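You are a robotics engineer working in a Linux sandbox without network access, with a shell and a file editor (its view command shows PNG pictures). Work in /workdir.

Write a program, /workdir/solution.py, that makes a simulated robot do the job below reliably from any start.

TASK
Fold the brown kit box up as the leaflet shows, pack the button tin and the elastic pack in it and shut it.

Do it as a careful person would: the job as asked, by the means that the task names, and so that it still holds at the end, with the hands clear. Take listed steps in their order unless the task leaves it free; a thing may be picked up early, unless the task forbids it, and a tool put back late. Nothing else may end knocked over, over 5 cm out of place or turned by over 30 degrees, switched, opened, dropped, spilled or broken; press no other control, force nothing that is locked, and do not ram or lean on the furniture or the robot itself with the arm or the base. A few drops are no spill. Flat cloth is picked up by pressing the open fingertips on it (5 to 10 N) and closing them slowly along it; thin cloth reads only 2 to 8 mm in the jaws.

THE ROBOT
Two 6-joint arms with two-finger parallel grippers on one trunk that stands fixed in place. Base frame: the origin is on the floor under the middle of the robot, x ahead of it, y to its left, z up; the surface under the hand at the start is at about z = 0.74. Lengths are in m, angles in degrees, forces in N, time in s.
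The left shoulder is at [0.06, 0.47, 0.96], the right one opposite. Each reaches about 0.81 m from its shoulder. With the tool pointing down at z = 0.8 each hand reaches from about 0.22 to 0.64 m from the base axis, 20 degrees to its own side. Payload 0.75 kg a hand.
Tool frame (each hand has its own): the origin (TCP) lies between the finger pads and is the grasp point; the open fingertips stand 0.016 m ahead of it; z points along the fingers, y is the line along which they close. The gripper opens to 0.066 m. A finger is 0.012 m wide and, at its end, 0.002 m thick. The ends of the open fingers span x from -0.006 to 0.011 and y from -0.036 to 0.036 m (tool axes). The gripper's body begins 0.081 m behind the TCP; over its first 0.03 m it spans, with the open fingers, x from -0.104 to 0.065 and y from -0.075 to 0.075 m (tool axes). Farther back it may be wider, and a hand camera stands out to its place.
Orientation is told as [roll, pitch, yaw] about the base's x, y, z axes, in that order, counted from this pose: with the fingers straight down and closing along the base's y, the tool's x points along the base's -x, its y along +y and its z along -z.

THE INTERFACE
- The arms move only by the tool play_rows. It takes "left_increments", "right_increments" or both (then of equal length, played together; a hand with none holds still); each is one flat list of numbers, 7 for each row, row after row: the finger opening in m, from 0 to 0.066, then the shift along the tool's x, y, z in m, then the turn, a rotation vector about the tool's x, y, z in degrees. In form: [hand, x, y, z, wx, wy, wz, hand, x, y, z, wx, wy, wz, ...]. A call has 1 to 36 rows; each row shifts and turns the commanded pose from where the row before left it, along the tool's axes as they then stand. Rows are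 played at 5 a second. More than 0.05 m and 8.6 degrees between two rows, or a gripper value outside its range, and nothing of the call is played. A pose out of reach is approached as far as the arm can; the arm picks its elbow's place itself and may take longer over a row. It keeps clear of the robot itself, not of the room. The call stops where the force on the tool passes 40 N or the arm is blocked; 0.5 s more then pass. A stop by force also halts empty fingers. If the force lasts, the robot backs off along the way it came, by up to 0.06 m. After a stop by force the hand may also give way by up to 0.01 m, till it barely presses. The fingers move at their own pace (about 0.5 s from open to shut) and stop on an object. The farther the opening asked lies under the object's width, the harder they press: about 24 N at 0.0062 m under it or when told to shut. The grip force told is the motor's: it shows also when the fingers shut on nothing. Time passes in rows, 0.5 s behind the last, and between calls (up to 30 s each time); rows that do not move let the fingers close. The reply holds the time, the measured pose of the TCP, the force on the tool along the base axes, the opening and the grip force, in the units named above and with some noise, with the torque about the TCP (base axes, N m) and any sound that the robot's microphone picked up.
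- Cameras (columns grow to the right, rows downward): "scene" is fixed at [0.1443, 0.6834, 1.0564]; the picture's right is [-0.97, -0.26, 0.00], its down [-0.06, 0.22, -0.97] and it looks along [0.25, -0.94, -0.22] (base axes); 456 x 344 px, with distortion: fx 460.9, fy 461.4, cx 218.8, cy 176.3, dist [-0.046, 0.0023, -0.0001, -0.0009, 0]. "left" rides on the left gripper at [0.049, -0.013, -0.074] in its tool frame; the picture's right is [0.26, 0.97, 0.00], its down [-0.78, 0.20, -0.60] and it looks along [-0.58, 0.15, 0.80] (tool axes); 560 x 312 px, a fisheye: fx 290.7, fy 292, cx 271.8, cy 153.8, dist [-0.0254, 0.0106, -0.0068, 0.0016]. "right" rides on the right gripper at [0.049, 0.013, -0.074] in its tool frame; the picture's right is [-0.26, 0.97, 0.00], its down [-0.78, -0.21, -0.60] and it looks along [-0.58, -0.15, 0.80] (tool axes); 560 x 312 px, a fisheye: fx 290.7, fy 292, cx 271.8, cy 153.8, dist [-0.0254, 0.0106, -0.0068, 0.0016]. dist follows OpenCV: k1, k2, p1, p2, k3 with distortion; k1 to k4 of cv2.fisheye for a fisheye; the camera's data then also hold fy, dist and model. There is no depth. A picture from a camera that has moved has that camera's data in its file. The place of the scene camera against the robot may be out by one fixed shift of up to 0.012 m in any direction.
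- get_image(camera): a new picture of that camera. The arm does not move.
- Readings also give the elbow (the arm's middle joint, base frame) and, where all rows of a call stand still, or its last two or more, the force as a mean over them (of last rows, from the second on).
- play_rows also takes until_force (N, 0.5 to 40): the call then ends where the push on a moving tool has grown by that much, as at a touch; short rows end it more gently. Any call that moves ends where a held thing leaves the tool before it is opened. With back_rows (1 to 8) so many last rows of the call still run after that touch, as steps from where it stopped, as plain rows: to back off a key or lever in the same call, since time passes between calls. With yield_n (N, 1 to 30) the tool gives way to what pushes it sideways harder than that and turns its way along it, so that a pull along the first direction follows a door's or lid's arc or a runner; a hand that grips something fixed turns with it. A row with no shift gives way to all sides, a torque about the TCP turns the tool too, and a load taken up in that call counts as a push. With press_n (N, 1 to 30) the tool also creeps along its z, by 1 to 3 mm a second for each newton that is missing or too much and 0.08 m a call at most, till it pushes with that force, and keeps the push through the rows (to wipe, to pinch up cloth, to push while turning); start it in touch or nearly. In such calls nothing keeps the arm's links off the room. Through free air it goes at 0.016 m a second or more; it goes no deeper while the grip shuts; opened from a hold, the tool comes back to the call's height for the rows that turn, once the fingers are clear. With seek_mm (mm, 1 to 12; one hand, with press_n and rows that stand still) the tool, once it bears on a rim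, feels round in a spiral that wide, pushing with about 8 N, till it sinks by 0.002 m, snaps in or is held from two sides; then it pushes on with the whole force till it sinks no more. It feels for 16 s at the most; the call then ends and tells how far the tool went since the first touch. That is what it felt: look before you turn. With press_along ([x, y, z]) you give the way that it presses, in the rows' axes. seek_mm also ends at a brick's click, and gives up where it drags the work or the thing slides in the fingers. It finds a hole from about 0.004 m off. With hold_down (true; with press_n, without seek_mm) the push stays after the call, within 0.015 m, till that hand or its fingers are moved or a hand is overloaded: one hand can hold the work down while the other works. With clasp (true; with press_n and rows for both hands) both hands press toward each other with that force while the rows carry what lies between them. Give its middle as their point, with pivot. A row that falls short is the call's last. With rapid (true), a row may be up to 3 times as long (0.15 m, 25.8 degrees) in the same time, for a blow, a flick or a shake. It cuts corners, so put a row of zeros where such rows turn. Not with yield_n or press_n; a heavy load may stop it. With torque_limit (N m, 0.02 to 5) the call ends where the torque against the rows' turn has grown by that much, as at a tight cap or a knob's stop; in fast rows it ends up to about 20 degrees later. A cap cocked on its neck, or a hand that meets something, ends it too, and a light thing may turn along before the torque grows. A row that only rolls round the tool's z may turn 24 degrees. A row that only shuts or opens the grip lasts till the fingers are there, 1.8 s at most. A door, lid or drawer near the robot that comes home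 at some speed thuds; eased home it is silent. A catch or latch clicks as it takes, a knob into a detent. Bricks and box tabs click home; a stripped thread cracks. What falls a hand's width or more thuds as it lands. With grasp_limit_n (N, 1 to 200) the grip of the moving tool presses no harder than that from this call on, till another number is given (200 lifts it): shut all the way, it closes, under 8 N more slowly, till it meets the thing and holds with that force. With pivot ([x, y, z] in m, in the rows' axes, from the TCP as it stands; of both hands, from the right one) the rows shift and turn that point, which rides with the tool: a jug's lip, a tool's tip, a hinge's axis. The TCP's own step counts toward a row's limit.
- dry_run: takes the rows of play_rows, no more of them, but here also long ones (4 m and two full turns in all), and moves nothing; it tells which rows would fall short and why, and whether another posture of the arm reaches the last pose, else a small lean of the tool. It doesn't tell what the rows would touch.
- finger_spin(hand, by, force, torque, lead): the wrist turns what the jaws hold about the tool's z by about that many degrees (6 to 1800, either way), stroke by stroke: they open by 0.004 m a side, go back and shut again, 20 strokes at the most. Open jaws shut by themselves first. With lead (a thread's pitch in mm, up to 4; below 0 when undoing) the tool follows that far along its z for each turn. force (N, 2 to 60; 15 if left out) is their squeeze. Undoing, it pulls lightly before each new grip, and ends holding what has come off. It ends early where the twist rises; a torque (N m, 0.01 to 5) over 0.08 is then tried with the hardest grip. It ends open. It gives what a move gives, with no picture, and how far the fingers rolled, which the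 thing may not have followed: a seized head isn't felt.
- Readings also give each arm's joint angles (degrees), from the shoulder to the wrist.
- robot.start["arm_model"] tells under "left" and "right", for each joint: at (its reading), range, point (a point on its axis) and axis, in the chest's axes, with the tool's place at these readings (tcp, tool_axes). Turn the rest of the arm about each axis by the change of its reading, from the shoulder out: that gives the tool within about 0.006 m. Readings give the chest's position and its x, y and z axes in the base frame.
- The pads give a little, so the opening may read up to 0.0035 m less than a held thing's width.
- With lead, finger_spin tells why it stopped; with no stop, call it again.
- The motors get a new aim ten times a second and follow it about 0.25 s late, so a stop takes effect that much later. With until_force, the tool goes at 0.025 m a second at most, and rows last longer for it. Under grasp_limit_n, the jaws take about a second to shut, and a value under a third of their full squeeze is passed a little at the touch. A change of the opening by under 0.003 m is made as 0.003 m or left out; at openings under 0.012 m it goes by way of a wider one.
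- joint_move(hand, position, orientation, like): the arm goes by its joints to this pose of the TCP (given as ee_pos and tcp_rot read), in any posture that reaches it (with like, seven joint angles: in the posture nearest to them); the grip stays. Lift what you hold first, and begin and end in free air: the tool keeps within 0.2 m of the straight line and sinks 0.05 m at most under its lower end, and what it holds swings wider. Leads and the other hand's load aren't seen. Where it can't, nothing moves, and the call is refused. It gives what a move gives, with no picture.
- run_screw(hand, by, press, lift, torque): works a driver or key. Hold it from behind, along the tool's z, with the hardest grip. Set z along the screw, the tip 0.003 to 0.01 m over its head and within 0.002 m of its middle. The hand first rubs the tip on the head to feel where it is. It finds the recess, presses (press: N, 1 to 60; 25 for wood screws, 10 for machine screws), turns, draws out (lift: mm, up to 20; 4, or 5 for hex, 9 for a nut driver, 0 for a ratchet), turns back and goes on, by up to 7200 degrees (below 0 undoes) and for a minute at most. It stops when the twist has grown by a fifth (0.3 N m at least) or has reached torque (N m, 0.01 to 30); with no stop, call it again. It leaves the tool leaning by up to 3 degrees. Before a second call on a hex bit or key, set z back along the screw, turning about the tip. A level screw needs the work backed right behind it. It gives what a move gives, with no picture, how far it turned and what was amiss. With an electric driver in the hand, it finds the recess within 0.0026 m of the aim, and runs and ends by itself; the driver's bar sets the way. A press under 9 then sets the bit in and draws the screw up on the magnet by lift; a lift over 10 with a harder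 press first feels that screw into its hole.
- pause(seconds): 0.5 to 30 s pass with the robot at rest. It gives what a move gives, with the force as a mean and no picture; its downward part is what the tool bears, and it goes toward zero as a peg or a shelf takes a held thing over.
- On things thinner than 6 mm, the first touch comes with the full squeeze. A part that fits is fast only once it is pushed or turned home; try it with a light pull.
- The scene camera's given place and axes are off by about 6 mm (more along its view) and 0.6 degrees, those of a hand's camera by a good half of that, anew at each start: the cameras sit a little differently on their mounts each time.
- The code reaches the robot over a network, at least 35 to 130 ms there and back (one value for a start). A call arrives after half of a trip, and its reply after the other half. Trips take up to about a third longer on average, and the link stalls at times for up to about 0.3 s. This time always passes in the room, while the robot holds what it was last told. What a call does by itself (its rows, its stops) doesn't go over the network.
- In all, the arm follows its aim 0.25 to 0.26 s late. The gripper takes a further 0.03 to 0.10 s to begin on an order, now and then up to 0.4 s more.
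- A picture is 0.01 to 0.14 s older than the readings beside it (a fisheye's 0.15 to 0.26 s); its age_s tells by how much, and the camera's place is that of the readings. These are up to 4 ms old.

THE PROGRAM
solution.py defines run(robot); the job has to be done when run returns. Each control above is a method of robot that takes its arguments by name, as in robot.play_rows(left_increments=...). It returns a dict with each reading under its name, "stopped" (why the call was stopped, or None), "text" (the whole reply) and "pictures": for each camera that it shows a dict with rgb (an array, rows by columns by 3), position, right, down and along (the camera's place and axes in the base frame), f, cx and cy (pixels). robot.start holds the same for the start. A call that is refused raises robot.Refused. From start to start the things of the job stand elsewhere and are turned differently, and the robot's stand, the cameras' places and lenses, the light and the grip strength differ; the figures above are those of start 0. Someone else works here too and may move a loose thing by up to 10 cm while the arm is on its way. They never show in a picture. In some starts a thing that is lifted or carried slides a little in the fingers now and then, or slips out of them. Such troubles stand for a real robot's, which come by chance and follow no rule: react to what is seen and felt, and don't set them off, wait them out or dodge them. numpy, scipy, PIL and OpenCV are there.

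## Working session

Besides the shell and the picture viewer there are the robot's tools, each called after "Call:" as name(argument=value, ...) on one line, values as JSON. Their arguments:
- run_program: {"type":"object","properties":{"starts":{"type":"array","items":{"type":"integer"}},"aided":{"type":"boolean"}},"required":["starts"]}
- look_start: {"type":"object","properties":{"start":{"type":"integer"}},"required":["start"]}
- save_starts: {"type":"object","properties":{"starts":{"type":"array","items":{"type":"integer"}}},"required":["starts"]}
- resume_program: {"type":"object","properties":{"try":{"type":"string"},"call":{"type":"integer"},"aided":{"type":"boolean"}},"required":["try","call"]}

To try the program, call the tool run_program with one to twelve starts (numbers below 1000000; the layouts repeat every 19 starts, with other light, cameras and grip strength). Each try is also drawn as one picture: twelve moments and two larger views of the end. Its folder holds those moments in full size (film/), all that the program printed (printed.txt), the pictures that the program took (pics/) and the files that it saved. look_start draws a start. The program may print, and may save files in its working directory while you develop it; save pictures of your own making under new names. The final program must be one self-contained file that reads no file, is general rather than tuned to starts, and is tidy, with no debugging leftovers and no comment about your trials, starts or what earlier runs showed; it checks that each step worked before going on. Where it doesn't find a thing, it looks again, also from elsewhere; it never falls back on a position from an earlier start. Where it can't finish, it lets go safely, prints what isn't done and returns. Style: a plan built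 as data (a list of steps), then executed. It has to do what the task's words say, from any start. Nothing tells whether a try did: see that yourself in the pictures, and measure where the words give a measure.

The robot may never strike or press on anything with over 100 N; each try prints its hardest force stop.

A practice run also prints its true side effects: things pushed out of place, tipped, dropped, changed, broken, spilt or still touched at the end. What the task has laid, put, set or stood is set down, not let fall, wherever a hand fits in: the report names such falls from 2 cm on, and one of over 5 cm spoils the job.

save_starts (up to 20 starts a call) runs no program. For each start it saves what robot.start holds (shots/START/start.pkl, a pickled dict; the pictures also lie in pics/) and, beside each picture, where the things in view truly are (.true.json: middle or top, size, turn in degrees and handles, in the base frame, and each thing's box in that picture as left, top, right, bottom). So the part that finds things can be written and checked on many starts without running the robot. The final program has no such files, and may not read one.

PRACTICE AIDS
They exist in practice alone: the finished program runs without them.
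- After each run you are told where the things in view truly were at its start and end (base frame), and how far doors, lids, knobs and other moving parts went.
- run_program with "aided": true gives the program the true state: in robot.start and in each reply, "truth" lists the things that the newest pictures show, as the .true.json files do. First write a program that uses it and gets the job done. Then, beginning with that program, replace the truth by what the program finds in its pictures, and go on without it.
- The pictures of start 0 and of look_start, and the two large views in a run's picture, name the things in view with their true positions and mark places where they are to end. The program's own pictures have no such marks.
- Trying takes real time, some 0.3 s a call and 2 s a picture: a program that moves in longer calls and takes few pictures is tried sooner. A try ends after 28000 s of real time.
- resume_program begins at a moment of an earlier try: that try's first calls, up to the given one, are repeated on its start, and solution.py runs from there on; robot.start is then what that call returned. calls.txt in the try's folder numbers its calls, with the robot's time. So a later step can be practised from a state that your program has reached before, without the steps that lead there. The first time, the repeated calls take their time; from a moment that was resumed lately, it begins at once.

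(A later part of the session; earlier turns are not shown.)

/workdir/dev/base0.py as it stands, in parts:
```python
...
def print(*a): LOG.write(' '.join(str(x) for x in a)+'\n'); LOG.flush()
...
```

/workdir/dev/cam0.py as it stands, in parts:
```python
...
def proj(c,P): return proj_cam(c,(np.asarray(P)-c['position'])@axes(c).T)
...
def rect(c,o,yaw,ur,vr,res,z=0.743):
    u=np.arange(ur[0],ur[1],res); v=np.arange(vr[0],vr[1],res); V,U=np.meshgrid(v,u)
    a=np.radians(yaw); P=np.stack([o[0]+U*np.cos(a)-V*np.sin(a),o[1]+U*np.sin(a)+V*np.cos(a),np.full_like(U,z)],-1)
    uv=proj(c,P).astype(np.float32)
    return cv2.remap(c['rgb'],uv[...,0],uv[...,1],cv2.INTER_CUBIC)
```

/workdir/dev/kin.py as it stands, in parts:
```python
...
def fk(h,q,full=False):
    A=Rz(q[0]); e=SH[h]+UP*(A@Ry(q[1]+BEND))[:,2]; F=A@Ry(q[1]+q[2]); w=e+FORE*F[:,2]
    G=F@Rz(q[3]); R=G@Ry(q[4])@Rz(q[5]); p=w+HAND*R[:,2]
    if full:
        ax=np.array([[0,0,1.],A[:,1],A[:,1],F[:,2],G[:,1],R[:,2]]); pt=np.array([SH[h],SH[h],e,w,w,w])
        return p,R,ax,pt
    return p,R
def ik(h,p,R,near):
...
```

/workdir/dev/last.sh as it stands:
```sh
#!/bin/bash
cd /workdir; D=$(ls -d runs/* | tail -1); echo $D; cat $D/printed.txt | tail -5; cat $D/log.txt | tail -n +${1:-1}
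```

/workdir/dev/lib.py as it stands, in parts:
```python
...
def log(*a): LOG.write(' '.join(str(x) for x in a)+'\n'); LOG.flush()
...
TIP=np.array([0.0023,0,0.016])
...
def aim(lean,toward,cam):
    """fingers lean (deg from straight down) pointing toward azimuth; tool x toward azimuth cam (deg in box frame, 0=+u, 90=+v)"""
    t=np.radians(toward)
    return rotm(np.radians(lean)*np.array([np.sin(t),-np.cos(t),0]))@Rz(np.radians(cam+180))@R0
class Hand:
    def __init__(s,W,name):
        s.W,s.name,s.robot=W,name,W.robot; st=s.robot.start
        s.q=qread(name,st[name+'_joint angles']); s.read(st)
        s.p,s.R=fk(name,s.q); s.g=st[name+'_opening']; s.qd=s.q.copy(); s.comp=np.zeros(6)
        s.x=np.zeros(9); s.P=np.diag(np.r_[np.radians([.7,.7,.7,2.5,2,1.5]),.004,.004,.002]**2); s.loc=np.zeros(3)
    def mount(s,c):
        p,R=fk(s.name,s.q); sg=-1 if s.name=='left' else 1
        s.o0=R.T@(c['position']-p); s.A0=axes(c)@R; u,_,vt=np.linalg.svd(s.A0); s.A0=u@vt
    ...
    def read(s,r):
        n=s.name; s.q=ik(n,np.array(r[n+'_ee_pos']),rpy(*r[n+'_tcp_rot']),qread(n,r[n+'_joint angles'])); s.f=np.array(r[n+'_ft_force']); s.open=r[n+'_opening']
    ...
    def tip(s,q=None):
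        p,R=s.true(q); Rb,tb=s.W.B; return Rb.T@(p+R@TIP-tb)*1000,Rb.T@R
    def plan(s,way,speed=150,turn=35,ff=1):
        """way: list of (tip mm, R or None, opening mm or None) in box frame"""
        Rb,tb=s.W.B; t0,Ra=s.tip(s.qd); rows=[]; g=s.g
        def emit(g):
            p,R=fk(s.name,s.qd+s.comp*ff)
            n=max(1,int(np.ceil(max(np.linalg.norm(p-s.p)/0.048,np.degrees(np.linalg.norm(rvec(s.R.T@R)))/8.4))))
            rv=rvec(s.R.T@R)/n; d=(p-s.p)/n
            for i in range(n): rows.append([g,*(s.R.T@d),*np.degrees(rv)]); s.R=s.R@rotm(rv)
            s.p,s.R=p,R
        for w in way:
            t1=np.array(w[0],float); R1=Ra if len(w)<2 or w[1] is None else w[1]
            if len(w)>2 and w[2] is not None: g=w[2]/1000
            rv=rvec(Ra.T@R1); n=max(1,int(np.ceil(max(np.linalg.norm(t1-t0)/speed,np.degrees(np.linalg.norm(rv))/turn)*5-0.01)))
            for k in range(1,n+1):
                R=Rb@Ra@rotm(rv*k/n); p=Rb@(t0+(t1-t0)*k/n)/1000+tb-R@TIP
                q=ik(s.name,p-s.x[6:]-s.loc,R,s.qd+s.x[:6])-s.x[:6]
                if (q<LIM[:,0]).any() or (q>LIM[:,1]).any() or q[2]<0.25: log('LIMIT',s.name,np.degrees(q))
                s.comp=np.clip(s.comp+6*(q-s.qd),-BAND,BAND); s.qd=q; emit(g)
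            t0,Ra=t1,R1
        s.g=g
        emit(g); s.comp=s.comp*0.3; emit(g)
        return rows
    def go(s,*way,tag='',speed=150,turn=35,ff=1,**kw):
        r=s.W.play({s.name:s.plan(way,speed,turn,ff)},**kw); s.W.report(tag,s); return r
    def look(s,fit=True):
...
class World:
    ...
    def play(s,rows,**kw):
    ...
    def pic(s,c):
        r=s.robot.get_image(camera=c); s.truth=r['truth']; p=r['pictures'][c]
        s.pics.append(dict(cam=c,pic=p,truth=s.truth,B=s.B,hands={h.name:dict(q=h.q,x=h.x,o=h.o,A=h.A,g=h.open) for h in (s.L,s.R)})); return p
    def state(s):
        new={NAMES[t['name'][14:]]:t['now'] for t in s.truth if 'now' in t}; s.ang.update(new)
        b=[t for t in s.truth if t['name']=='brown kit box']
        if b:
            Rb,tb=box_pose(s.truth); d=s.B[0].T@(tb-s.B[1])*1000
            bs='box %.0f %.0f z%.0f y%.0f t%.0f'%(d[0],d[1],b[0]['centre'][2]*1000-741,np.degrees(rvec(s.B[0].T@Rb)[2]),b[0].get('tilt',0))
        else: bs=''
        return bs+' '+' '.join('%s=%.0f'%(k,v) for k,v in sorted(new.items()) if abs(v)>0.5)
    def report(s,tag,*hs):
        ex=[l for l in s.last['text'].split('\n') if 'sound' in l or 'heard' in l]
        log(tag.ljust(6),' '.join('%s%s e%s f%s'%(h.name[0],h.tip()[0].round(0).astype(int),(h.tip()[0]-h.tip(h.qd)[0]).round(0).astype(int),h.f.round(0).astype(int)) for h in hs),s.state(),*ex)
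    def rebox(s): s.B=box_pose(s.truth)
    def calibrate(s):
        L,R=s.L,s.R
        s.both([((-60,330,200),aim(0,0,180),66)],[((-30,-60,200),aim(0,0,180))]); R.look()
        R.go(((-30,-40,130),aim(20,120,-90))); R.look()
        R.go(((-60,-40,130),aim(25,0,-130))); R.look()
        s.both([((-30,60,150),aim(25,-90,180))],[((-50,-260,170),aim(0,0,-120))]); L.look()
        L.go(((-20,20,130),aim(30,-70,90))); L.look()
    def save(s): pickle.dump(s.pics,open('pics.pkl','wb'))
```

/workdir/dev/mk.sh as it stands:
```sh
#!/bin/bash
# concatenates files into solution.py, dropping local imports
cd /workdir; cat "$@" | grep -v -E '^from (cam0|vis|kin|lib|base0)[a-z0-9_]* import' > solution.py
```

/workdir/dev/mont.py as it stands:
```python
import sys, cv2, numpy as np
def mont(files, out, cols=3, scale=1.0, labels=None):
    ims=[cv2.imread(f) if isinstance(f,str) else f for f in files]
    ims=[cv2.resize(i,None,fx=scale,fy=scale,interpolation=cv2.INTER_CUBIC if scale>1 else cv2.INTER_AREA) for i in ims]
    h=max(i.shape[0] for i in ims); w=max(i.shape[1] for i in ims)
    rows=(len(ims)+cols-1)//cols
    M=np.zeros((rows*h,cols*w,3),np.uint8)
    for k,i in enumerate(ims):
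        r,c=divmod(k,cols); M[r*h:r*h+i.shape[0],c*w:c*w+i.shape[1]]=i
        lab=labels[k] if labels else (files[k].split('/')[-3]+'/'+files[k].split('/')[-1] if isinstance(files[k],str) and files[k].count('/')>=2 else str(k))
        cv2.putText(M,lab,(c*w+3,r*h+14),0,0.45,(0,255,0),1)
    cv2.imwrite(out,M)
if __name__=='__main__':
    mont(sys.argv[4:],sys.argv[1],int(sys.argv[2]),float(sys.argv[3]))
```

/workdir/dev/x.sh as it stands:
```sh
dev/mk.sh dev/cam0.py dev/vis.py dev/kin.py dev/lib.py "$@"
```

View /workdir/v/a.png

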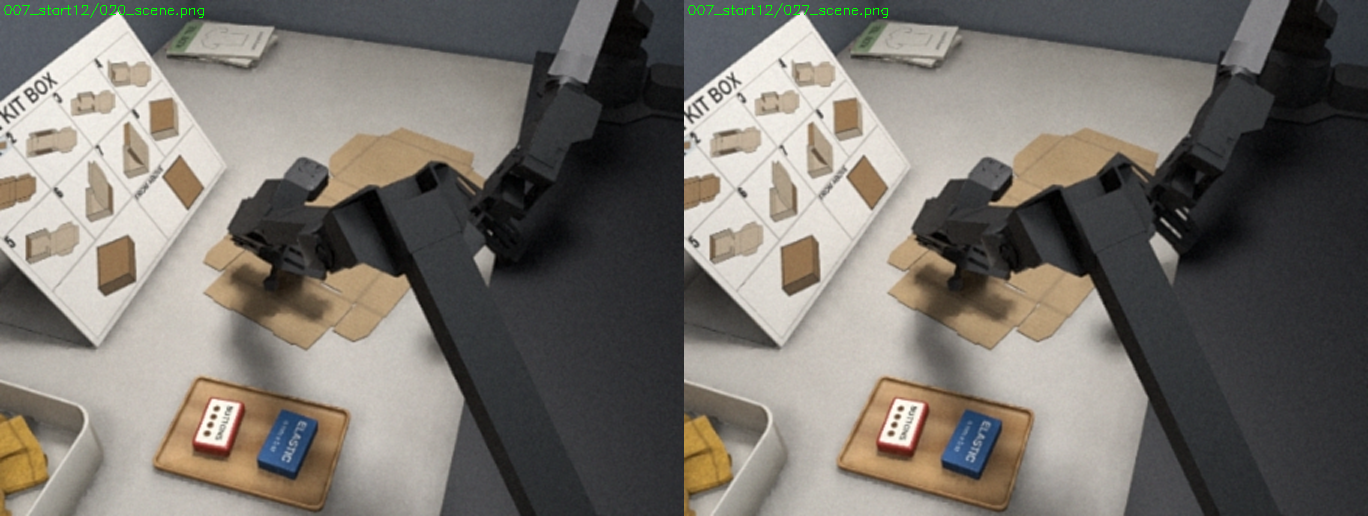

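```bash
cd /workdir; python3 - <<'EOF'
import sys,pickle,cv2,numpy as np,json
sys.path.insert(0,'dev')
from cam0 import *
from mont import mont
# platform edge: scan for the dark->light edge and intersect planes
N=[];b=[]
for s in range(19):
    c=pickle.load(open(f'shots/{s}/start.pkl','rb'))['pictures']['scene']
    z=0.83; xs=np.arange(0.08,0.26,0.001); ys=np.arange(-0.3,0.3,0.005); X,Y=np.meshgrid(xs,ys)
    uv=proj(c,np.stack([X,Y,X*0+z],-1)).astype(np.float32); g=cv2.remap(c['rgb'][...,0],uv[...,0],uv[...,1],1).astype(float)
    d=np.median(np.log(g[:,2:]+5)-np.log(g[:,:-2]+5),0); k=np.argmax(np.abs(d)); x=xs[k+1]
    e=c['position']; dr=np.array([x-e[0],z-e[2]]); n=np.array([dr[1],-dr[0]])/np.linalg.norm(dr)
    print(s,round(x,3),round(d[k],2),round(dr[0]/-dr[1],2),end=' | ')
    if abs(d[k])>0.3: N.append(n); b.append(n@[x,z])
print(np.linalg.lstsq(np.array(N),np.array(b),rcond=None)[0])
ims=[]
for s in (1,3,7,10,11,14,16,18):
    st=pickle.load(open(f'shots/{s}/start.pkl','rb')); c=st['pictures']['scene']
    im=rect(c,(0,0),0,(0.05,0.85),(-0.7,0.55),0.0027,0.74)[...,::-1].copy()
    for x in np.arange(0.1,0.85,0.1): cv2.line(im,(0,int((x-.05)/.0027)),(999,int((x-.05)/.0027)),(255,0,0))
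    for y in np.arange(-0.6,0.55,0.2): cv2.line(im,(int((y+.7)/.0027),0),(int((y+.7)/.0027),999),(255,0,0))
    ims.append(im)
mont(ims,'v/a.png',4,1,['1','3','7','10','11','14','16','18'])
EOF
```

```text
0 0.177 0.54 0.14 | 1 0.168 0.21 -0.02 | 2 0.171 0.31 0.14 | 3 0.219 0.78 0.15 | 4 0.197 0.36 -0.14 | 5 0.183 0.48 0.32 | 6 0.212 0.47 0.2 | 7 0.179 0.14 0.27 | 8 0.168 0.42 -0.04 | 9 0.174 0.4 0.43 | 10 0.176 0.29 0.33 | 11 0.182 0.25 0.0 | 12 0.178 0.46 -0.02 | 13 0.194 0.47 0.59 | 14 0.194 0.29 0.2 | 15 0.178 0.36 0.34 | 16 0.198 0.5 0.21 | 17 0.193 0.26 0.61 | 18 0.169 0.25 0.18 | [0.18691533 0.83284771]
```

View /workdir/v/a.png

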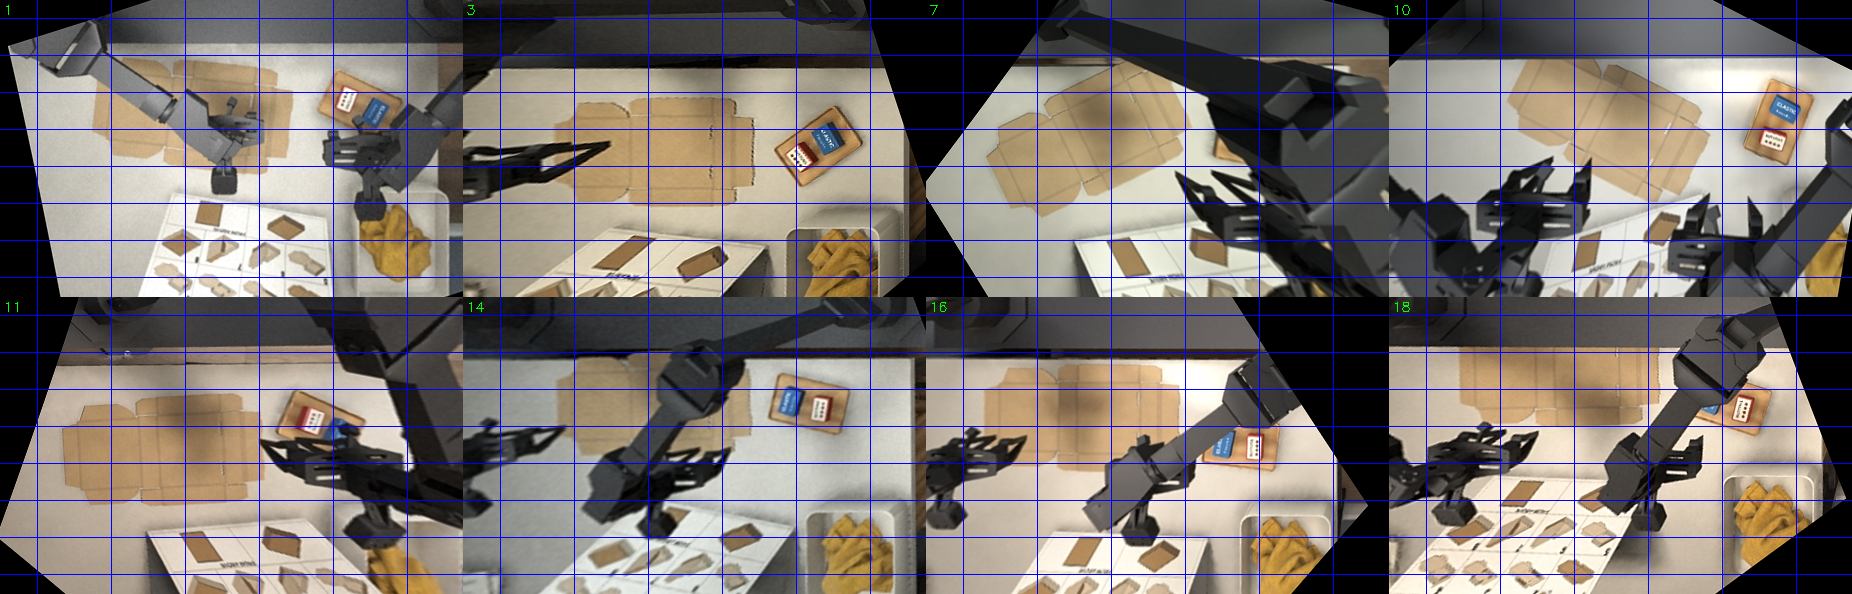

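```bash
cd /workdir
python3 - <<'EOF'
s=open('dev/lib.py').read()
s=s.replace("BAND=","KP=np.array([150,265,227,60,37,10.])\nBAND=")
s=s.replace("s.comp=np.zeros(6)\n","s.comp=np.zeros(6); s.F=np.zeros(3)\n")
s=s.replace("def plan(s,way,speed=150,turn=35,ff=1):","def plan(s,way,speed=150,turn=35,ff=1,push=None):")
s=s.replace("            p,R=fk(s.name,s.qd+s.comp*ff)\n","            p,R,ax,pt=fk(s.name,s.qd,True); p,R=fk(s.name,s.qd+s.comp*ff+np.cross(ax,p+R@TIP-pt)@(Rb@s.F)/KP)\n")
s=s.replace("        s.g=g\n        emit(g);","        s.g=g\n        if push is not None:\n            F0=s.F\n            for k in (1,2,3): s.F=F0+(np.array(push)-F0)*k/3; emit(g)\n        emit(g);")
s=s.replace("ff=1,**kw):\n        r=s.W.play({s.name:s.plan(way,speed,turn,ff)}","ff=1,push=None,**kw):\n        r=s.W.play({s.name:s.plan(way,speed,turn,ff,push)}")
s=s.replace("t0,Ra=s.tip(s.qd); rows","t0,Ra=s.tip(s.qd); rows")
s=s.replace("class Hand:","def at(p,R,g,side):\n    \"\"\"middle tip position that puts the finger on tool side `side` (+-1) at p\"\"\"\n    return np.array(p,float)-R[:,1]*side*g/2\nclass Hand:")
s=s.replace("    def calibrate(s):","    def wait(s,t):\n        s.last=s.robot.pause(seconds=t); s.truth=s.last['truth']; s.L.read(s.last); s.R.read(s.last); s.report('wait')\n    def calibrate(s):")
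s=s.replace("        ex=[l for l","        if not tag: s.state(); return\n        ex=[l for l")
open('dev/lib.py','w').write(s)
EOF
cat > dev/e1.py <<'EOF'
def run(robot):
    W=World(robot); L,R=W.L,W.R; W.calibrate()
    L.go(((-10,60,20),aim(30,-70,90),0)); L.go(((-10,60,2),),speed=20,tag='touch')
    for F in (4,8,12):
        q0=L.q.copy(); L.go(push=(0,0,-F),tag='hold'); W.wait(1)
        p,_,ax,pt=fk('left',L.q,True); qc=ik('left',L.p,L.R,L.q)
        log('  defl',np.degrees(qc-L.q)*10,'moved',np.degrees(L.q-q0)*10,'tau',np.cross(ax,p-pt)@L.f,L.f)
    W.rebox()
    A=aim(10,0,-90); sd=-np.sign(A[0,1]); f=lambda p:at(p,A,66,sd)
    R.go((f((-156,-40,60)),A,66)); R.go((f((-156,-40,10)),),speed=60); R.look(False); W.pic('scene')
    R.go((f((-153,-40,-2)),),speed=15,tag='down')
    R.go((f((-143,-40,-2)),),speed=15,tag='in')
    for th in (8,16,25,35,50,70,90):
        t=np.radians(th); r=46.5-th*0.1
        R.go((f((-96.5-r*np.cos(t),-40,r*np.sin(t)-1)),),speed=20,tag=str(th))
        if th==25: W.pic('scene'); R.look(False)
    for th in (90,110,130,150):
        t=np.radians(th); r=35
        R.go((f((-96.5-r*np.cos(t)-2,-40,r*np.sin(t)+2)),),speed=30,tag=str(th))
        R.go((f((-135,-40,35)),),speed=40,tag='back')
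        W.wait(3)
    W.pic('scene'); W.save()
EOF
dev/x.sh dev/e1.py
```

```text
(no output)
```

Call:
run_program(starts=[3], aided=true)

```text
start 3: the program ran to its end; ended at 85 s after 46 calls; force stops 0; side effects: kit box is still touched; picture: runs/008_start3/film.png
truly, at the start (base frame, m): brown kit box middle [0.449, -0.103, 0.741], turned -180.0 degrees; button tin middle [0.456, 0.234, 0.755], turned 40.0 degrees; brown kit box inside top [0.449, -0.104, 0.743], turned -180.0 degrees; elastic pack middle [0.407, 0.302, 0.755], turned 31.0 degrees; brown kit box right side middle [0.328, -0.103, 0.741], turned to 0.0 degrees (shut 90.0, open 0.0); brown kit box right front ear middle [0.328, 0.01, 0.741], turned to -0.0 degrees (shut 90.0, open 0.0); notions tray middle [0.432, 0.268, 0.746], turned 36.0 degrees; brown kit box inner wall middle [0.449, 0.064, 0.741], turned to -0.0 degrees (shut 90.0, open 0.0); brown kit box wall top middle [0.449, 0.036, 0.741], turned to -0.0 degrees (shut 90.0, open 0.0); brown kit box right back ear middle [0.328, -0.214, 0.741], turned to 0.0 degrees (shut 90.0, open 0.0); brown kit box front wall middle [0.449, 0.009, 0.741], turned to -0.0 degrees (shut 90.0, open 0.0); brown kit box back wall middle [0.449, -0.214, 0.741], turned to -0.0 degrees (shut 90.0, open 0.0); brown kit box right lid wing middle [0.338, -0.323, 0.741], turned to 0.0 degrees (shut 90.0, open 0.0); brown kit box left front ear middle [0.57, 0.01, 0.741], turned to -0.0 degrees (shut 90.0, open 0.0); brown kit box left side middle [0.57, -0.103, 0.741], turned to 0.0 degrees (shut 90.0, open 0.0)
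truly, at the end (base frame, m): brown kit box middle [0.45, -0.1, 0.741], turned 180.0 degrees; button tin middle [0.456, 0.234, 0.755], turned 40.0 degrees; brown kit box inside top [0.45, -0.102, 0.743], turned 180.0 degrees; elastic pack middle [0.407, 0.302, 0.755], turned 31.0 degrees; brown kit box front wall middle [0.45, 0.011, 0.741], turned to 0.0 degrees (shut 90.0, open 0.0); brown kit box right side middle [0.329, -0.1, 0.742], turned to 0.0 degrees (shut 90.0, open 0.0); brown kit box wall top middle [0.45, 0.039, 0.742], turned to -0.0 degrees (shut 90.0, open 0.0); brown kit box right back ear middle [0.329, -0.211, 0.742], turned to 0.0 degrees (shut 90.0, open 0.0); brown kit box inner wall middle [0.45, 0.066, 0.742], turned to -0.0 degrees (shut 90.0, open 0.0); brown kit box right front ear middle [0.329, 0.012, 0.742], turned to 0.0 degrees (shut 90.0, open 0.0); brown kit box left front ear middle [0.571, 0.012, 0.742], turned to 0.0 degrees (shut 90.0, open 0.0); brown kit box back wall middle [0.45, -0.212, 0.741], turned to 0.0 degrees (shut 90.0, open 0.0); brown kit box left side middle [0.571, -0.1, 0.742], turned to 0.1 degrees (shut 90.0, open 0.0); brown kit box right lid wing middle [0.339, -0.321, 0.742], turned to 0.0 degrees (shut 90.0, open 0.0); brown kit box lid middle [0.45, -0.318, 0.741], turned to -0.0 degrees (shut 90.0, open 0.0); brown kit box left back ear middle [0.571, -0.211, 0.742], turned to 0.0 degrees (shut 90.0, open 0.0)
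truly, parts that move: brown kit box right side turns from 90 (shut) to 0 (open) degrees: 0 at the start, 0 to 0 on the way, 0 at the end; brown kit box right front ear turns from 90 (shut) to 0 (open) degrees: -0 at the start, -0 to -0 on the way, 0 at the end; brown kit box inner wall turns from 90 (shut) to 0 (open) degrees: -0 at the start, -0 to -0 on the way, -0 at the end; brown kit box wall top turns from 90 (shut) to 0 (open) degrees: -0 at the start, -0 to -0 on the way, -0 at the end; brown kit box right back ear turns from 90 (shut) to 0 (open) degrees: 0 at the start, 0 to 0 on the way, 0 at the end; brown kit box front wall turns from 90 (shut) to 0 (open) degrees: -0 at the start, -0 to -0 on the way, 0 at the end; brown kit box back wall turns from 90 (shut) to 0 (open) degrees: -0 at the start, -0 to -0 on the way, 0 at the end; brown kit box right lid wing turns from 90 (shut) to 0 (open) degrees: 0 at the start, 0 to 0 on the way, 0 at the end
```

```bash
cd /workdir; dev/last.sh
```

```text
runs/008_start3
look right 131 0.13 innov [ 1.9 -2.4  0.5] [ 1.9  2.7 -1. ] x [-1.1  0.1 -0.1  3.1  0.8 -0.6] [ 4.6 -2.3  0.2]
look right 98 0.1 innov [-0.9 -5.6  0.3] [0.1 0.5 1. ] x [-1.   0.2 -0.3  3.2  1.2 -0.9] [ 5.1 -5.4  0.3]
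look right 135 0.14 innov [-3.6  4.1  0. ] [ 0.5 -0.6  0.1] x [-0.7  0.5 -0.7  3.   1.  -0.5] [ 3.4 -7.2  0.6]
look left 116 0.11 innov [-2.3 -6.5 -2.4] [ 0.6 -0.7  2.3] x [-0.6  0.1  0.1  1.7 -1.1 -2.9] [-2.9 -3.6  0. ]
look left 146 0.16 innov [1.2 2.7 0.4] [-0.1 -0.5  0.3] x [-0.5  0.1  0.1  1.8 -1.3 -2.9] [-4.3 -3.3 -0. ]
touch  l[-6 56  6] e[ 4 -4  4] f[ 4 -5  2] box 1 -2 z0 y0 t0 
hold   l[-6 56  6] e[ 4 -4  4] f[ 2 -3  5] box 1 -2 z0 y0 t0 
wait    box 1 -2 z0 y0 t0 
  defl [-0.6  2.4 16.6 -0.4  0.1  2.5] moved [-0.8 -0.1  0.1  4.7 -0.5 -3.4] tau [-0.1 -3.9 -3.2 -0.3 -1.2  0. ] [ 2.7 -3.7  4.8]
hold   l[-7 57  5] e[ 3 -3  3] f[ 2 -3  9] box 1 -1 z0 y0 t0 
wait    box 1 -1 z0 y0 t0 
  defl [-0.4  7.9 19.9  0.1  4.3 -0.7] moved [-0.2 -0.4  0.6  1.1  1.2  2.9] tau [ 0.1 -4.9 -3.6 -0.3 -1.2  0. ] [ 2.6 -3.3  6.4]
hold   l[-8 58  5] e[ 2 -2  3] f[ 5 -7 10] box 0 -1 z0 y0 t0 
wait    box 0 -1 z0 y0 t0 
  defl [-1.2 13.8 22.9  4.5  5.8  0.4] moved [ 0.7 -0.6  0.7 -2.9  3.6 -1.3] tau [-0.4 -8.8 -7.  -0.7 -2.5  0. ] [ 5.5 -8.3 10.8]
down   r[-120  -37    5] e[1 3 1] f[ 0  1 -1] box -0 1 z0 y0 t0 
in     r[-113  -38    4] e[-3  2  0] f[-4 -4  1] box -0 1 z0 y0 t0 
8      r[-111  -38   10] e[-2  2 -1] f[ 0  0 -2] box -0 1 z0 y0 t0 
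16     r[-110  -38   15] e[-3  2 -2] f[-2 -2 -2] box -0 1 z0 y0 t0 
25     r[-107  -38   22] e[-3  2 -1] f[ 0  2 -3] box -0 1 z0 y0 t0 
35     r[-101  -38   29] e[-2  2  0] f[ 0  1 -2] box -0 1 z0 y0 t0 
50     r[-93 -40  36] e[-2  0  0] f[-2 -1 -2] box -0 1 z0 y0 t0 
70     r[-79 -38  41] e[-2  2  0] f[-2  0  1] box -0 1 z0 y0 t0 
90     r[-67 -39  42] e[-3  1  0] f[-5 -5  2] box -0 1 z0 y0 t0 
90     r[-67 -39  42] e[-1  1 -1] f[ 3  2 -1] box -0 1 z0 y0 t0 
back   r[-105  -38   39] e[-3  2 -1] f[ 0  0 -3] box -0 1 z0 y0 t0 
wait    box -0 1 z0 y0 t0 
110    r[-59 -38  40] e[-5  2 -1] f[-8 -8  1] box -0 1 z0 y0 t0 
back   r[-103  -39   39] e[-1  1 -2] f[ 1  2 -3] box -0 2 z0 y0 t0 
wait    box -1 2 z0 y0 t0 
130    r[-55 -35  33] e[-11   5  -2] f[-9 -7  2] box -0 2 z0 y0 t0 
back   r[-104  -38   39] e[-2  2 -2] f[ 6  8 -4] box -0 2 z0 y0 t0 
wait    box -0 2 z0 y0 t0 
150    r[-50 -32  24] e[-14   8  -2] f[-13  -9   3] box 1 4 z0 y0 t0 
back   r[-103  -38   39] e[ 0  2 -2] f[ 5  6 -3] box 1 4 z0 y0 t0 
wait    box 1 4 z0 y0 t0 
```

```bash
cd /workdir; D=$(ls -d runs/* | tail -1); python3 dev/mont.py v/a.png 3 1.15 $(ls $D/pics/*.png | tail -5)
```

```text
(no output)
```

View /workdir/v/a.png

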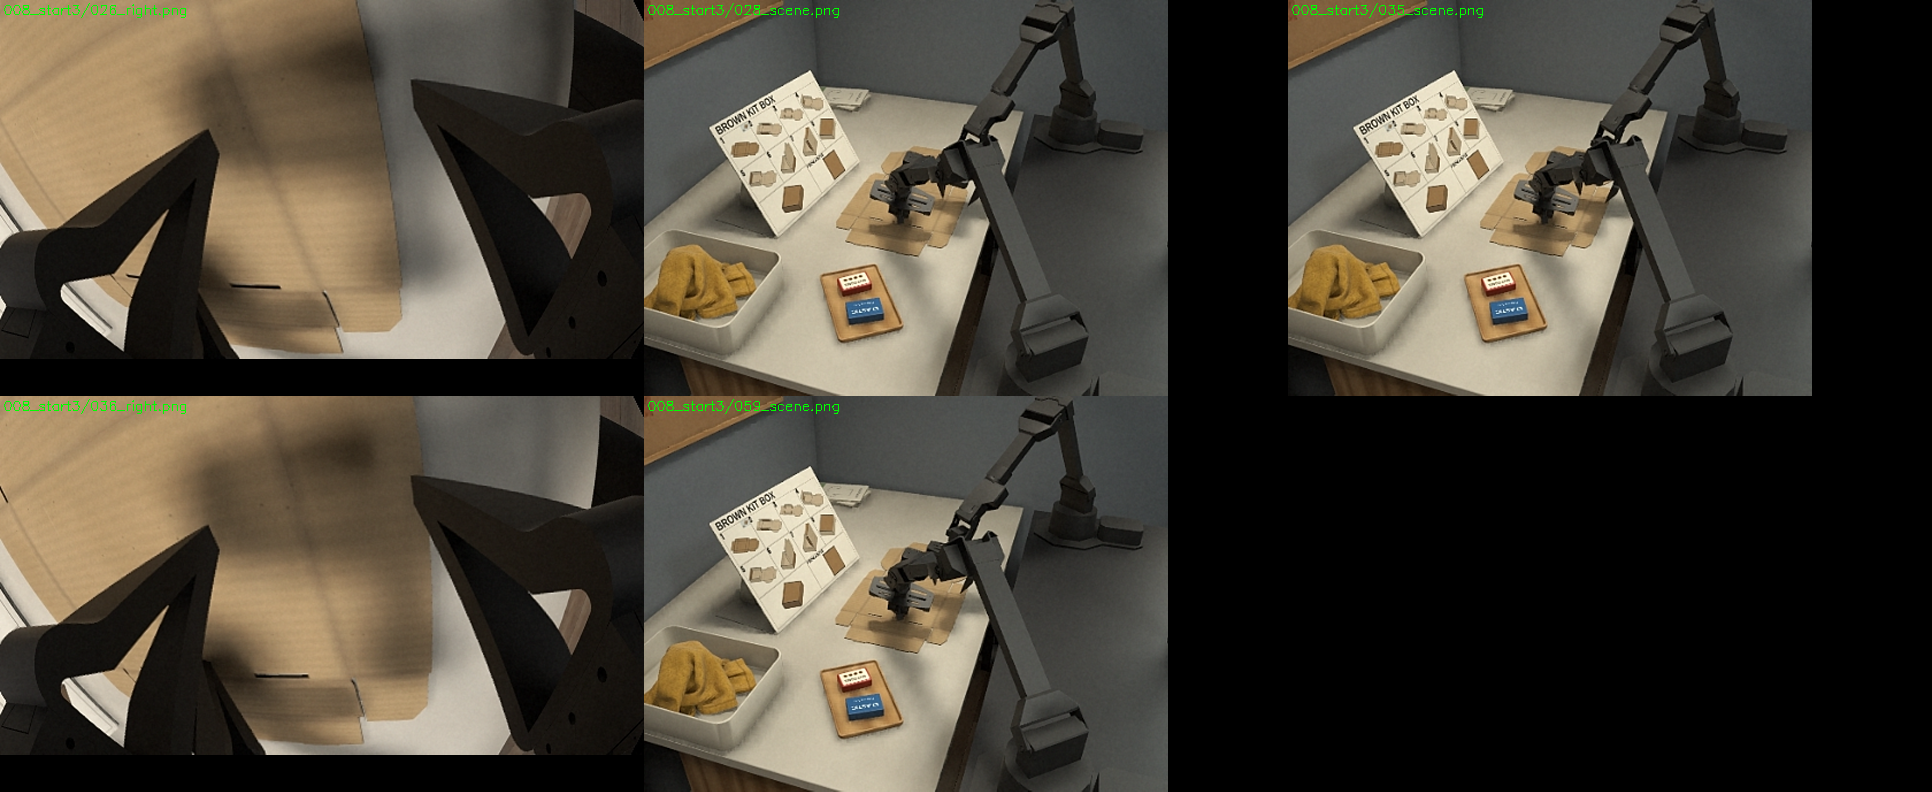

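```bash
cd /workdir; cat > dev/e1.py <<'EOF'
def run(robot):
    W=World(robot); L,R=W.L,W.R; W.calibrate()
    L.go(((0,70,20),aim(35,-70,180),0)); L.go(((0,70,3),),speed=20,tag='touch',push=(0,0,-12))
    W.rebox()
    A=aim(10,0,-90); sd=-np.sign(A[0,1]); f=lambda p:at(p,A,66,sd)
    R.go((f((-156,-60,60)),A,66)); R.go((f((-156,-60,10)),),speed=60)
    for z in (2,0,-2,-4): R.go((f((-153,-60,z)),),speed=15,tag='z%d'%z)
    R.look(False)
    for u in (-148,-145,-142,-139,-136): R.go((f((u,-60,-3)),),speed=15,tag='in%d'%u)
    R.look(False)
    for th in (4,8,12,16,25,35,50,70,90):
        t=np.radians(th); r=40-th*0.03
        R.go((f((-96.5-r*np.cos(t),-60,r*np.sin(t)-1)),),speed=20,tag=str(th))
        if th==25: R.look(False)
    for th in (90,110,130,150):
        t=np.radians(th); r=35
        R.go((f((-96.5-r*np.cos(t)-2,-60,r*np.sin(t)+2)),),speed=30,tag=str(th))
        R.go((f((-135,-60,35)),),speed=40,tag='back')
        W.wait(3)
    W.pic('scene'); W.save()
EOF
dev/x.sh dev/e1.py
```

```text
(no output)
```

Call:
run_program(starts=[3], aided=true)

```text
start 3: the program ran to its end; ended at 87 s after 48 calls; force stops 0; side effects: kit box is still touched; picture: runs/009_start3/film.png
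truly, at the start (base frame, m): brown kit box middle [0.449, -0.103, 0.741], turned -180.0 degrees; button tin middle [0.456, 0.234, 0.755], turned 40.0 degrees; brown kit box inside top [0.449, -0.104, 0.743], turned -180.0 degrees; elastic pack middle [0.407, 0.302, 0.755], turned 31.0 degrees; brown kit box right side middle [0.328, -0.103, 0.741], turned to 0.0 degrees (shut 90.0, open 0.0); brown kit box right front ear middle [0.328, 0.01, 0.741], turned to -0.0 degrees (shut 90.0, open 0.0); notions tray middle [0.432, 0.268, 0.746], turned 36.0 degrees; brown kit box inner wall middle [0.449, 0.064, 0.741], turned to -0.0 degrees (shut 90.0, open 0.0); brown kit box wall top middle [0.449, 0.036, 0.741], turned to -0.0 degrees (shut 90.0, open 0.0); brown kit box right back ear middle [0.328, -0.214, 0.741], turned to 0.0 degrees (shut 90.0, open 0.0); brown kit box front wall middle [0.449, 0.009, 0.741], turned to -0.0 degrees (shut 90.0, open 0.0); brown kit box back wall middle [0.449, -0.214, 0.741], turned to -0.0 degrees (shut 90.0, open 0.0); brown kit box right lid wing middle [0.338, -0.323, 0.741], turned to 0.0 degrees (shut 90.0, open 0.0); brown kit box left front ear middle [0.57, 0.01, 0.741], turned to -0.0 degrees (shut 90.0, open 0.0); brown kit box left side middle [0.57, -0.103, 0.741], turned to 0.0 degrees (shut 90.0, open 0.0)
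truly, at the end (base frame, m): brown kit box middle [0.449, -0.103, 0.741], turned -180.0 degrees; button tin middle [0.456, 0.234, 0.755], turned 40.0 degrees; brown kit box inside top [0.449, -0.105, 0.743], turned -180.0 degrees; elastic pack middle [0.407, 0.302, 0.755], turned 31.0 degrees; brown kit box front wall middle [0.449, 0.008, 0.741], turned to 0.0 degrees (shut 90.0, open 0.0); brown kit box wall top middle [0.449, 0.036, 0.742], turned to -0.0 degrees (shut 90.0, open 0.0); brown kit box right side middle [0.328, -0.104, 0.742], turned to 1.3 degrees (shut 90.0, open 0.0); brown kit box right back ear middle [0.329, -0.214, 0.742], turned to -0.0 degrees (shut 90.0, open 0.0); brown kit box inner wall middle [0.449, 0.063, 0.742], turned to -0.0 degrees (shut 90.0, open 0.0); brown kit box left front ear middle [0.57, 0.01, 0.741], turned to 0.0 degrees (shut 90.0, open 0.0); brown kit box right front ear middle [0.328, 0.009, 0.742], turned to 0.0 degrees (shut 90.0, open 0.0); brown kit box back wall middle [0.45, -0.215, 0.741], turned to 0.0 degrees (shut 90.0, open 0.0); brown kit box left side middle [0.571, -0.103, 0.741], turned to 0.0 degrees (shut 90.0, open 0.0); brown kit box right lid wing middle [0.339, -0.324, 0.741], turned to 0.0 degrees (shut 90.0, open 0.0); brown kit box lid middle [0.45, -0.321, 0.741], turned to -0.0 degrees (shut 90.0, open 0.0); brown kit box left back ear middle [0.571, -0.214, 0.742], turned to -0.0 degrees (shut 90.0, open 0.0)
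truly, parts that move: brown kit box right side turns from 90 (shut) to 0 (open) degrees: 0 at the start, 0 to 2.3 on the way, 1.3 at the end; brown kit box right front ear turns from 90 (shut) to 0 (open) degrees: -0 at the start, -0 to -0 on the way, 0 at the end; brown kit box inner wall turns from 90 (shut) to 0 (open) degrees: -0 at the start, -0 to -0 on the way, -0 at the end; brown kit box wall top turns from 90 (shut) to 0 (open) degrees: -0 at the start, -0 to -0 on the way, -0 at the end; brown kit box right back ear turns from 90 (shut) to 0 (open) degrees: 0 at the start, 0 to 0 on the way, -0 at the end; brown kit box front wall turns from 90 (shut) to 0 (open) degrees: -0 at the start, -0 to -0 on the way, 0 at the end; brown kit box back wall turns from 90 (shut) to 0 (open) degrees: -0 at the start, -0 to -0 on the way, 0 at the end; brown kit box right lid wing turns from 90 (shut) to 0 (open) degrees: 0 at the start, 0 to 0 on the way, 0 at the end
```

```bash
cd /workdir; dev/last.sh 6
```

```text
runs/009_start3
touch  l[ 1 69  3] e[ 1 -1  0] f[ 2  0 15] box 0 -1 z0 y0 t0 
z2     r[-121  -57    8] e[0 3 0] f[-2 -1  0] box 0 0 z0 y0 t0 
z0     r[-122  -57    5] e[-1  3 -1] f[-2  0  0] box 0 1 z0 y0 t0 
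z-2    r[-121  -56    5] e[0 4 1] f[-1  0  1] box 0 1 z0 y0 t0 
z-4    r[-121  -56    4] e[0 4 2] f[-3 -3  4] box 0 1 z0 y0 t0 
in-148 r[-120  -56    4] e[-5  4  1] f[-6 -4  4] box 0 1 z0 y0 t0 
in-145 r[-117  -56    4] e[-5  4  1] f[-7 -5  5] box 0 1 z0 y0 t0 
in-142 r[-113  -57    4] e[-3  3  1] f[-5 -6  2] box 0 1 z0 y0 t0 
in-139 r[-112  -57    4] e[-5  3  1] f[-9 -7  5] box 0 1 z0 y0 t0 
in-136 r[-112  -57    3] e[-8  3  1] f[-9 -8  5] box 0 1 z0 y0 t0 
4      r[-112  -58    5] e[-8  2 -3] f[-1  3 -2] box 0 1 z0 y0 t0 sR=1
8      r[-111  -57    6] e[-8  3 -4] f[-1  5 -4] box 0 1 z0 y0 t0 sR=2
12     r[-102  -58   13] e[0 2 0] f[ 3  4 -2] box 0 1 z0 y0 t0 sR=1
16     r[-102  -57   15] e[ 0  3 -1] f[ 3  5 -5] box 0 1 z0 y0 t0 sR=1
25     r[-101  -57   21] e[-2  3  0] f[ 0  2 -1] box 0 1 z0 y0 t0 sR=1
35     r[-96 -57  27] e[0 3 0] f[ 2  2 -1] box 0 1 z0 y0 t0 sR=1
50     r[-90 -57  32] e[-1  3 -2] f[ 2  4 -4] box 0 1 z0 y0 t0 sR=1
70     r[-78 -58  40] e[-1  2 -1] f[-1 -2  0] box 0 1 z0 y0 t0 sR=1
90     r[-67 -59  40] e[-3  1 -2] f[-4 -4  0] box 0 1 z0 y0 t0 sR=1
90     r[-67 -59  40] e[-1  1 -2] f[ 3  4 -3] box 0 1 z0 y0 t0 sR=1
back   r[-104  -59   38] e[-1  1 -3] f[ 0  2 -3] box 0 1 z0 y0 t0 sR=1
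wait    box 0 1 z0 y0 t0 sR=1
110    r[-57 -59  39] e[-3  1 -2] f[-4 -4  1] box 0 1 z0 y0 t0 sR=1
back   r[-103  -59   39] e[-1  1 -1] f[ 6  6 -3] box 0 1 z0 y0 t0 sR=1
wait    box 0 1 z0 y0 t0 sR=1
130    r[-46 -59  34] e[-2  1  0] f[-6 -6  1] box 0 1 z0 y0 t0 sR=1
back   r[-104  -59   40] e[-1  1 -1] f[ 3  4 -2] box 0 1 z0 y0 t0 sR=1
wait    box 0 1 z0 y0 t0 sR=1
150    r[-38 -58  24] e[-3  2 -1] f[-7 -6  1] box 0 1 z0 y0 t0 sR=1
back   r[-103  -57   39] e[-1  3 -2] f[ 1  3 -2] box 0 1 z0 y0 t0 sR=1
wait    box 0 1 z0 y0 t0 sR=1
```

```bash
cd /workdir; cat > dev/e1.py <<'EOF'
def run(robot):
    W=World(robot); L,R=W.L,W.R; W.calibrate()
    L.go(((0,70,20),aim(35,-70,180),0)); L.go(((0,70,3),),speed=20,tag='touch',push=(0,0,-14))
    W.rebox()
    for lean,pre,sp in [(10,4,25),(10,8,60),(25,4,25),(25,8,25),(40,4,25),(40,8,25),(40,8,60)]:
        log('--',lean,pre,sp); W.rebox()
        A=aim(lean,0,-90); sd=-np.sign(A[0,1]); f=lambda p:at(p,A,66,sd)
        R.go((f((-156,-60,30)),A,66)); 
        R.go((f((-156,-60,6)),),(f((-154,-60,-2)),),speed=20,tag='down')
        way=[(f((-145.5+pre,-60,-2)),)]
        R.go(*way,speed=20,tag='in')
        way=[(f((-96.5-(49-pre)*np.cos(t),-60,(49-pre)*np.sin(t))),) for t in np.radians([10,20,30])]
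        R.go(*way,speed=sp,tag='lift')
        R.go((f((-160,-60,20)),),speed=60,tag='back')
        B=aim(10,0,-90); g=lambda p:at(p,B,66,sd)
        R.go((g((-160,-60,45)),B),(g((-135,-60,45)),)); R.go((g((-137,-60,-1)),),(g((-137,-60,30)),),speed=60,tag='flat')
    W.save()
EOF
dev/x.sh dev/e1.py
```

```text
(no output)
```

Call:
run_program(starts=[3], aided=true)

```text
start 3: the program ran to its end; ended at 125 s after 61 calls; force stops 0; side effects: kit box is still touched; picture: runs/010_start3/film.png
truly, at the start (base frame, m): brown kit box middle [0.449, -0.103, 0.741], turned -180.0 degrees; button tin middle [0.456, 0.234, 0.755], turned 40.0 degrees; brown kit box inside top [0.449, -0.104, 0.743], turned -180.0 degrees; elastic pack middle [0.407, 0.302, 0.755], turned 31.0 degrees; brown kit box right side middle [0.328, -0.103, 0.741], turned to 0.0 degrees (shut 90.0, open 0.0); brown kit box right front ear middle [0.328, 0.01, 0.741], turned to -0.0 degrees (shut 90.0, open 0.0); notions tray middle [0.432, 0.268, 0.746], turned 36.0 degrees; brown kit box inner wall middle [0.449, 0.064, 0.741], turned to -0.0 degrees (shut 90.0, open 0.0); brown kit box wall top middle [0.449, 0.036, 0.741], turned to -0.0 degrees (shut 90.0, open 0.0); brown kit box right back ear middle [0.328, -0.214, 0.741], turned to 0.0 degrees (shut 90.0, open 0.0); brown kit box front wall middle [0.449, 0.009, 0.741], turned to -0.0 degrees (shut 90.0, open 0.0); brown kit box back wall middle [0.449, -0.214, 0.741], turned to -0.0 degrees (shut 90.0, open 0.0); brown kit box right lid wing middle [0.338, -0.323, 0.741], turned to 0.0 degrees (shut 90.0, open 0.0); brown kit box left front ear middle [0.57, 0.01, 0.741], turned to -0.0 degrees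 (shut 90.0, open 0.0); brown kit box left side middle [0.57, -0.103, 0.741], turned to 0.0 degrees (shut 90.0, open 0.0)
truly, at the end (base frame, m): brown kit box middle [0.451, -0.102, 0.741], turned -178.0 degrees; button tin middle [0.456, 0.234, 0.755], turned 40.0 degrees; brown kit box inside top [0.451, -0.103, 0.743], turned -178.0 degrees; elastic pack middle [0.407, 0.302, 0.755], turned 31.0 degrees; brown kit box front wall middle [0.448, 0.01, 0.742], turned to 0.1 degrees (shut 90.0, open 0.0); brown kit box wall top middle [0.447, 0.037, 0.742], turned to -0.0 degrees (shut 90.0, open 0.0); brown kit box right side middle [0.33, -0.105, 0.742], turned to 0.0 degrees (shut 90.0, open 0.0); brown kit box right back ear middle [0.334, -0.216, 0.742], turned to 0.1 degrees (shut 90.0, open 0.0); brown kit box inner wall middle [0.446, 0.065, 0.742], turned to -0.0 degrees (shut 90.0, open 0.0); brown kit box left front ear middle [0.569, 0.014, 0.742], turned to 0.1 degrees (shut 90.0, open 0.0); brown kit box right front ear middle [0.327, 0.007, 0.742], turned to 0.1 degrees (shut 90.0, open 0.0); brown kit box back wall middle [0.455, -0.213, 0.741], turned to 0.0 degrees (shut 90.0, open 0.0); brown kit box left side middle [0.572, -0.098, 0.742], turned to 0.1 degrees (shut 90.0, open 0.0); brown kit box right lid wing middle [0.347, -0.325, 0.742], turned to 0.0 degrees (shut 90.0, open 0.0); brown kit box lid middle [0.458, -0.319, 0.741], turned to -0.0 degrees (shut 90.0, open 0.0); brown kit box left back ear middle [0.576, -0.209, 0.742], turned to 0.0 degrees (shut 90.0, open 0.0)
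truly, parts that move: brown kit box right side turns from 90 (shut) to 0 (open) degrees: 0 at the start, 0 to 0.8 on the way, 0 at the end; brown kit box right front ear turns from 90 (shut) to 0 (open) degrees: -0 at the start, -0 to 0.1 on the way, 0.1 at the end; brown kit box inner wall turns from 90 (shut) to 0 (open) degrees: -0 at the start, -0 to -0 on the way, -0 at the end; brown kit box wall top turns from 90 (shut) to 0 (open) degrees: -0 at the start, -0 to -0 on the way, -0 at the end; brown kit box right back ear turns from 90 (shut) to 0 (open) degrees: 0 at the start, 0 to 0.1 on the way, 0.1 at the end; brown kit box front wall turns from 90 (shut) to 0 (open) degrees: -0 at the start, -0 to 0.1 on the way, 0.1 at the end; brown kit box back wall turns from 90 (shut) to 0 (open) degrees: -0 at the start, -0 to -0 on the way, 0 at the end; brown kit box right lid wing turns from 90 (shut) to 0 (open) degrees: 0 at the start, 0 to 0 on the way, 0 at the end
```

```bash
cd /workdir; dev/last.sh 6
```

```text
runs/010_start3
touch  l[ 2 69  3] e[ 2 -1  0] f[ 4 -5 12] box 0 -1 z0 y0 t0 
-- 10 4 25
down   r[-122  -56    5] e[0 4 2] f[-1  0  2] box 0 1 z0 y0 t0 
in     r[-112  -59    4] e[-3  1  0] f[-3 -4  0] box 0 1 z0 y0 t0 
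lift   r[-106  -60   27] e[-3  0 -1] f[-2  0 -3] box 0 1 z0 y0 t0 
back   r[-129  -59   25] e[-2  1  0] f[ 1  1 -2] box 0 1 z0 y0 t0 
flat   r[-108  -59   36] e[-3  1  0] f[-1 -1 -2] box 0 1 z0 y0 t0 
-- 10 8 60
down   r[-121  -57    5] e[1 3 2] f[0 1 0] box 0 0 z0 y0 t0 
in     r[-111  -59    3] e[-6  1  0] f[-8 -7  2] box 0 0 z0 y0 t0 
lift   r[-103  -59   26] e[-3  1  0] f[-1 -1 -2] box 0 0 z0 y0 t0 sR=1
back   r[-129  -58   26] e[-1  2  1] f[ 4  5 -1] box 0 0 z0 y0 t0 sR=1
flat   r[-106  -58   35] e[-2  2 -1] f[ 3  4 -2] box 0 0 z0 y0 t0 sR=1
-- 25 4 25
down   r[-124  -58   14] e[0 2 2] f[-1 -2  1] box 0 0 z0 y0 t0 sR=1
in     r[-114  -58   12] e[-3  2  0] f[-3 -3  0] box 0 0 z0 y0 t0 
lift   r[-105  -60   37] e[0 0 0] f[ 2  2 -2] box 0 0 z0 y0 t0 sR=1
back   r[-130  -60   35] e[0 0 1] f[ 3  5 -3] box 0 0 z0 y0 t0 sR=1
flat   r[-108  -57   35] e[-4  3 -1] f[-1  0 -2] box 0 0 z0 y0 t0 sR=1
-- 25 8 25
down   r[-124  -58   13] e[0 2 1] f[ 0 -1  2] box 0 0 z0 y0 t0 sR=1
in     r[-114  -57   12] e[-6  3  0] f[-5 -1  4] box 0 0 z0 y0 t0 
lift   r[-103  -59   36] e[-1  1  1] f[ 0 -1 -1] box 0 0 z0 y0 t0 
back   r[-130  -59   34] e[0 1 0] f[ 2  3 -3] box 0 0 z0 y0 t0 
flat   r[-106  -56   35] e[-1  4 -1] f[ 5  6 -4] box 0 0 z0 y0 t0 
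-- 40 4 25
down   r[-130  -58   21] e[-1  2  1] f[-2 -1  1] box 0 0 z0 y0 t0 
in     r[-119  -56   20] e[-3  4  1] f[-2 -2  0] box 0 0 z0 y0 t0 
lift   r[-109  -58   46] e[1 2 2] f[ 1  4 -3] box 0 0 z0 y0 t0 
back   r[-132  -59   43] e[2 1 2] f[ 1  2 -2] box 0 0 z0 y0 t0 
flat   r[-105  -58   36] e[0 2 0] f[ 0  0 -3] box 0 0 z0 y0 t0 
-- 40 8 25
down   r[-127  -57   21] e[2 3 2] f[0 1 1] box 0 1 z0 y0 t0 
in     r[-118  -52   20] e[-5  8  0] f[-6 -2  1] box 1 1 z0 y1 t0 
lift   r[-106  -57   43] e[1 3 1] f[ 0  3 -3] box 1 1 z0 y1 t0 
back   r[-132  -59   43] e[3 1 1] f[ 1  2 -3] box 1 1 z0 y1 t0 
flat   r[-101  -58   37] e[3 2 1] f[ 2  1 -4] box 1 1 z0 y1 t0 
-- 40 8 60
down   r[-124  -58   22] e[4 2 3] f[-2 -2  2] box 0 0 z0 y0 t0 
in     r[-117  -52   20] e[-5  8  0] f[-6 -1 -1] box 1 -0 z0 y1 t0 
lift   r[-104  -58   43] e[3 2 2] f[ 0  0 -3] box 1 -0 z0 y1 t0 
back   r[-132  -58   43] e[2 2 2] f[ 1  6 -3] box 1 -0 z0 y1 t0 
flat   r[-104  -58   36] e[1 2 0] f[ 2  3 -3] box 1 -0 z0 y1 t0 
```

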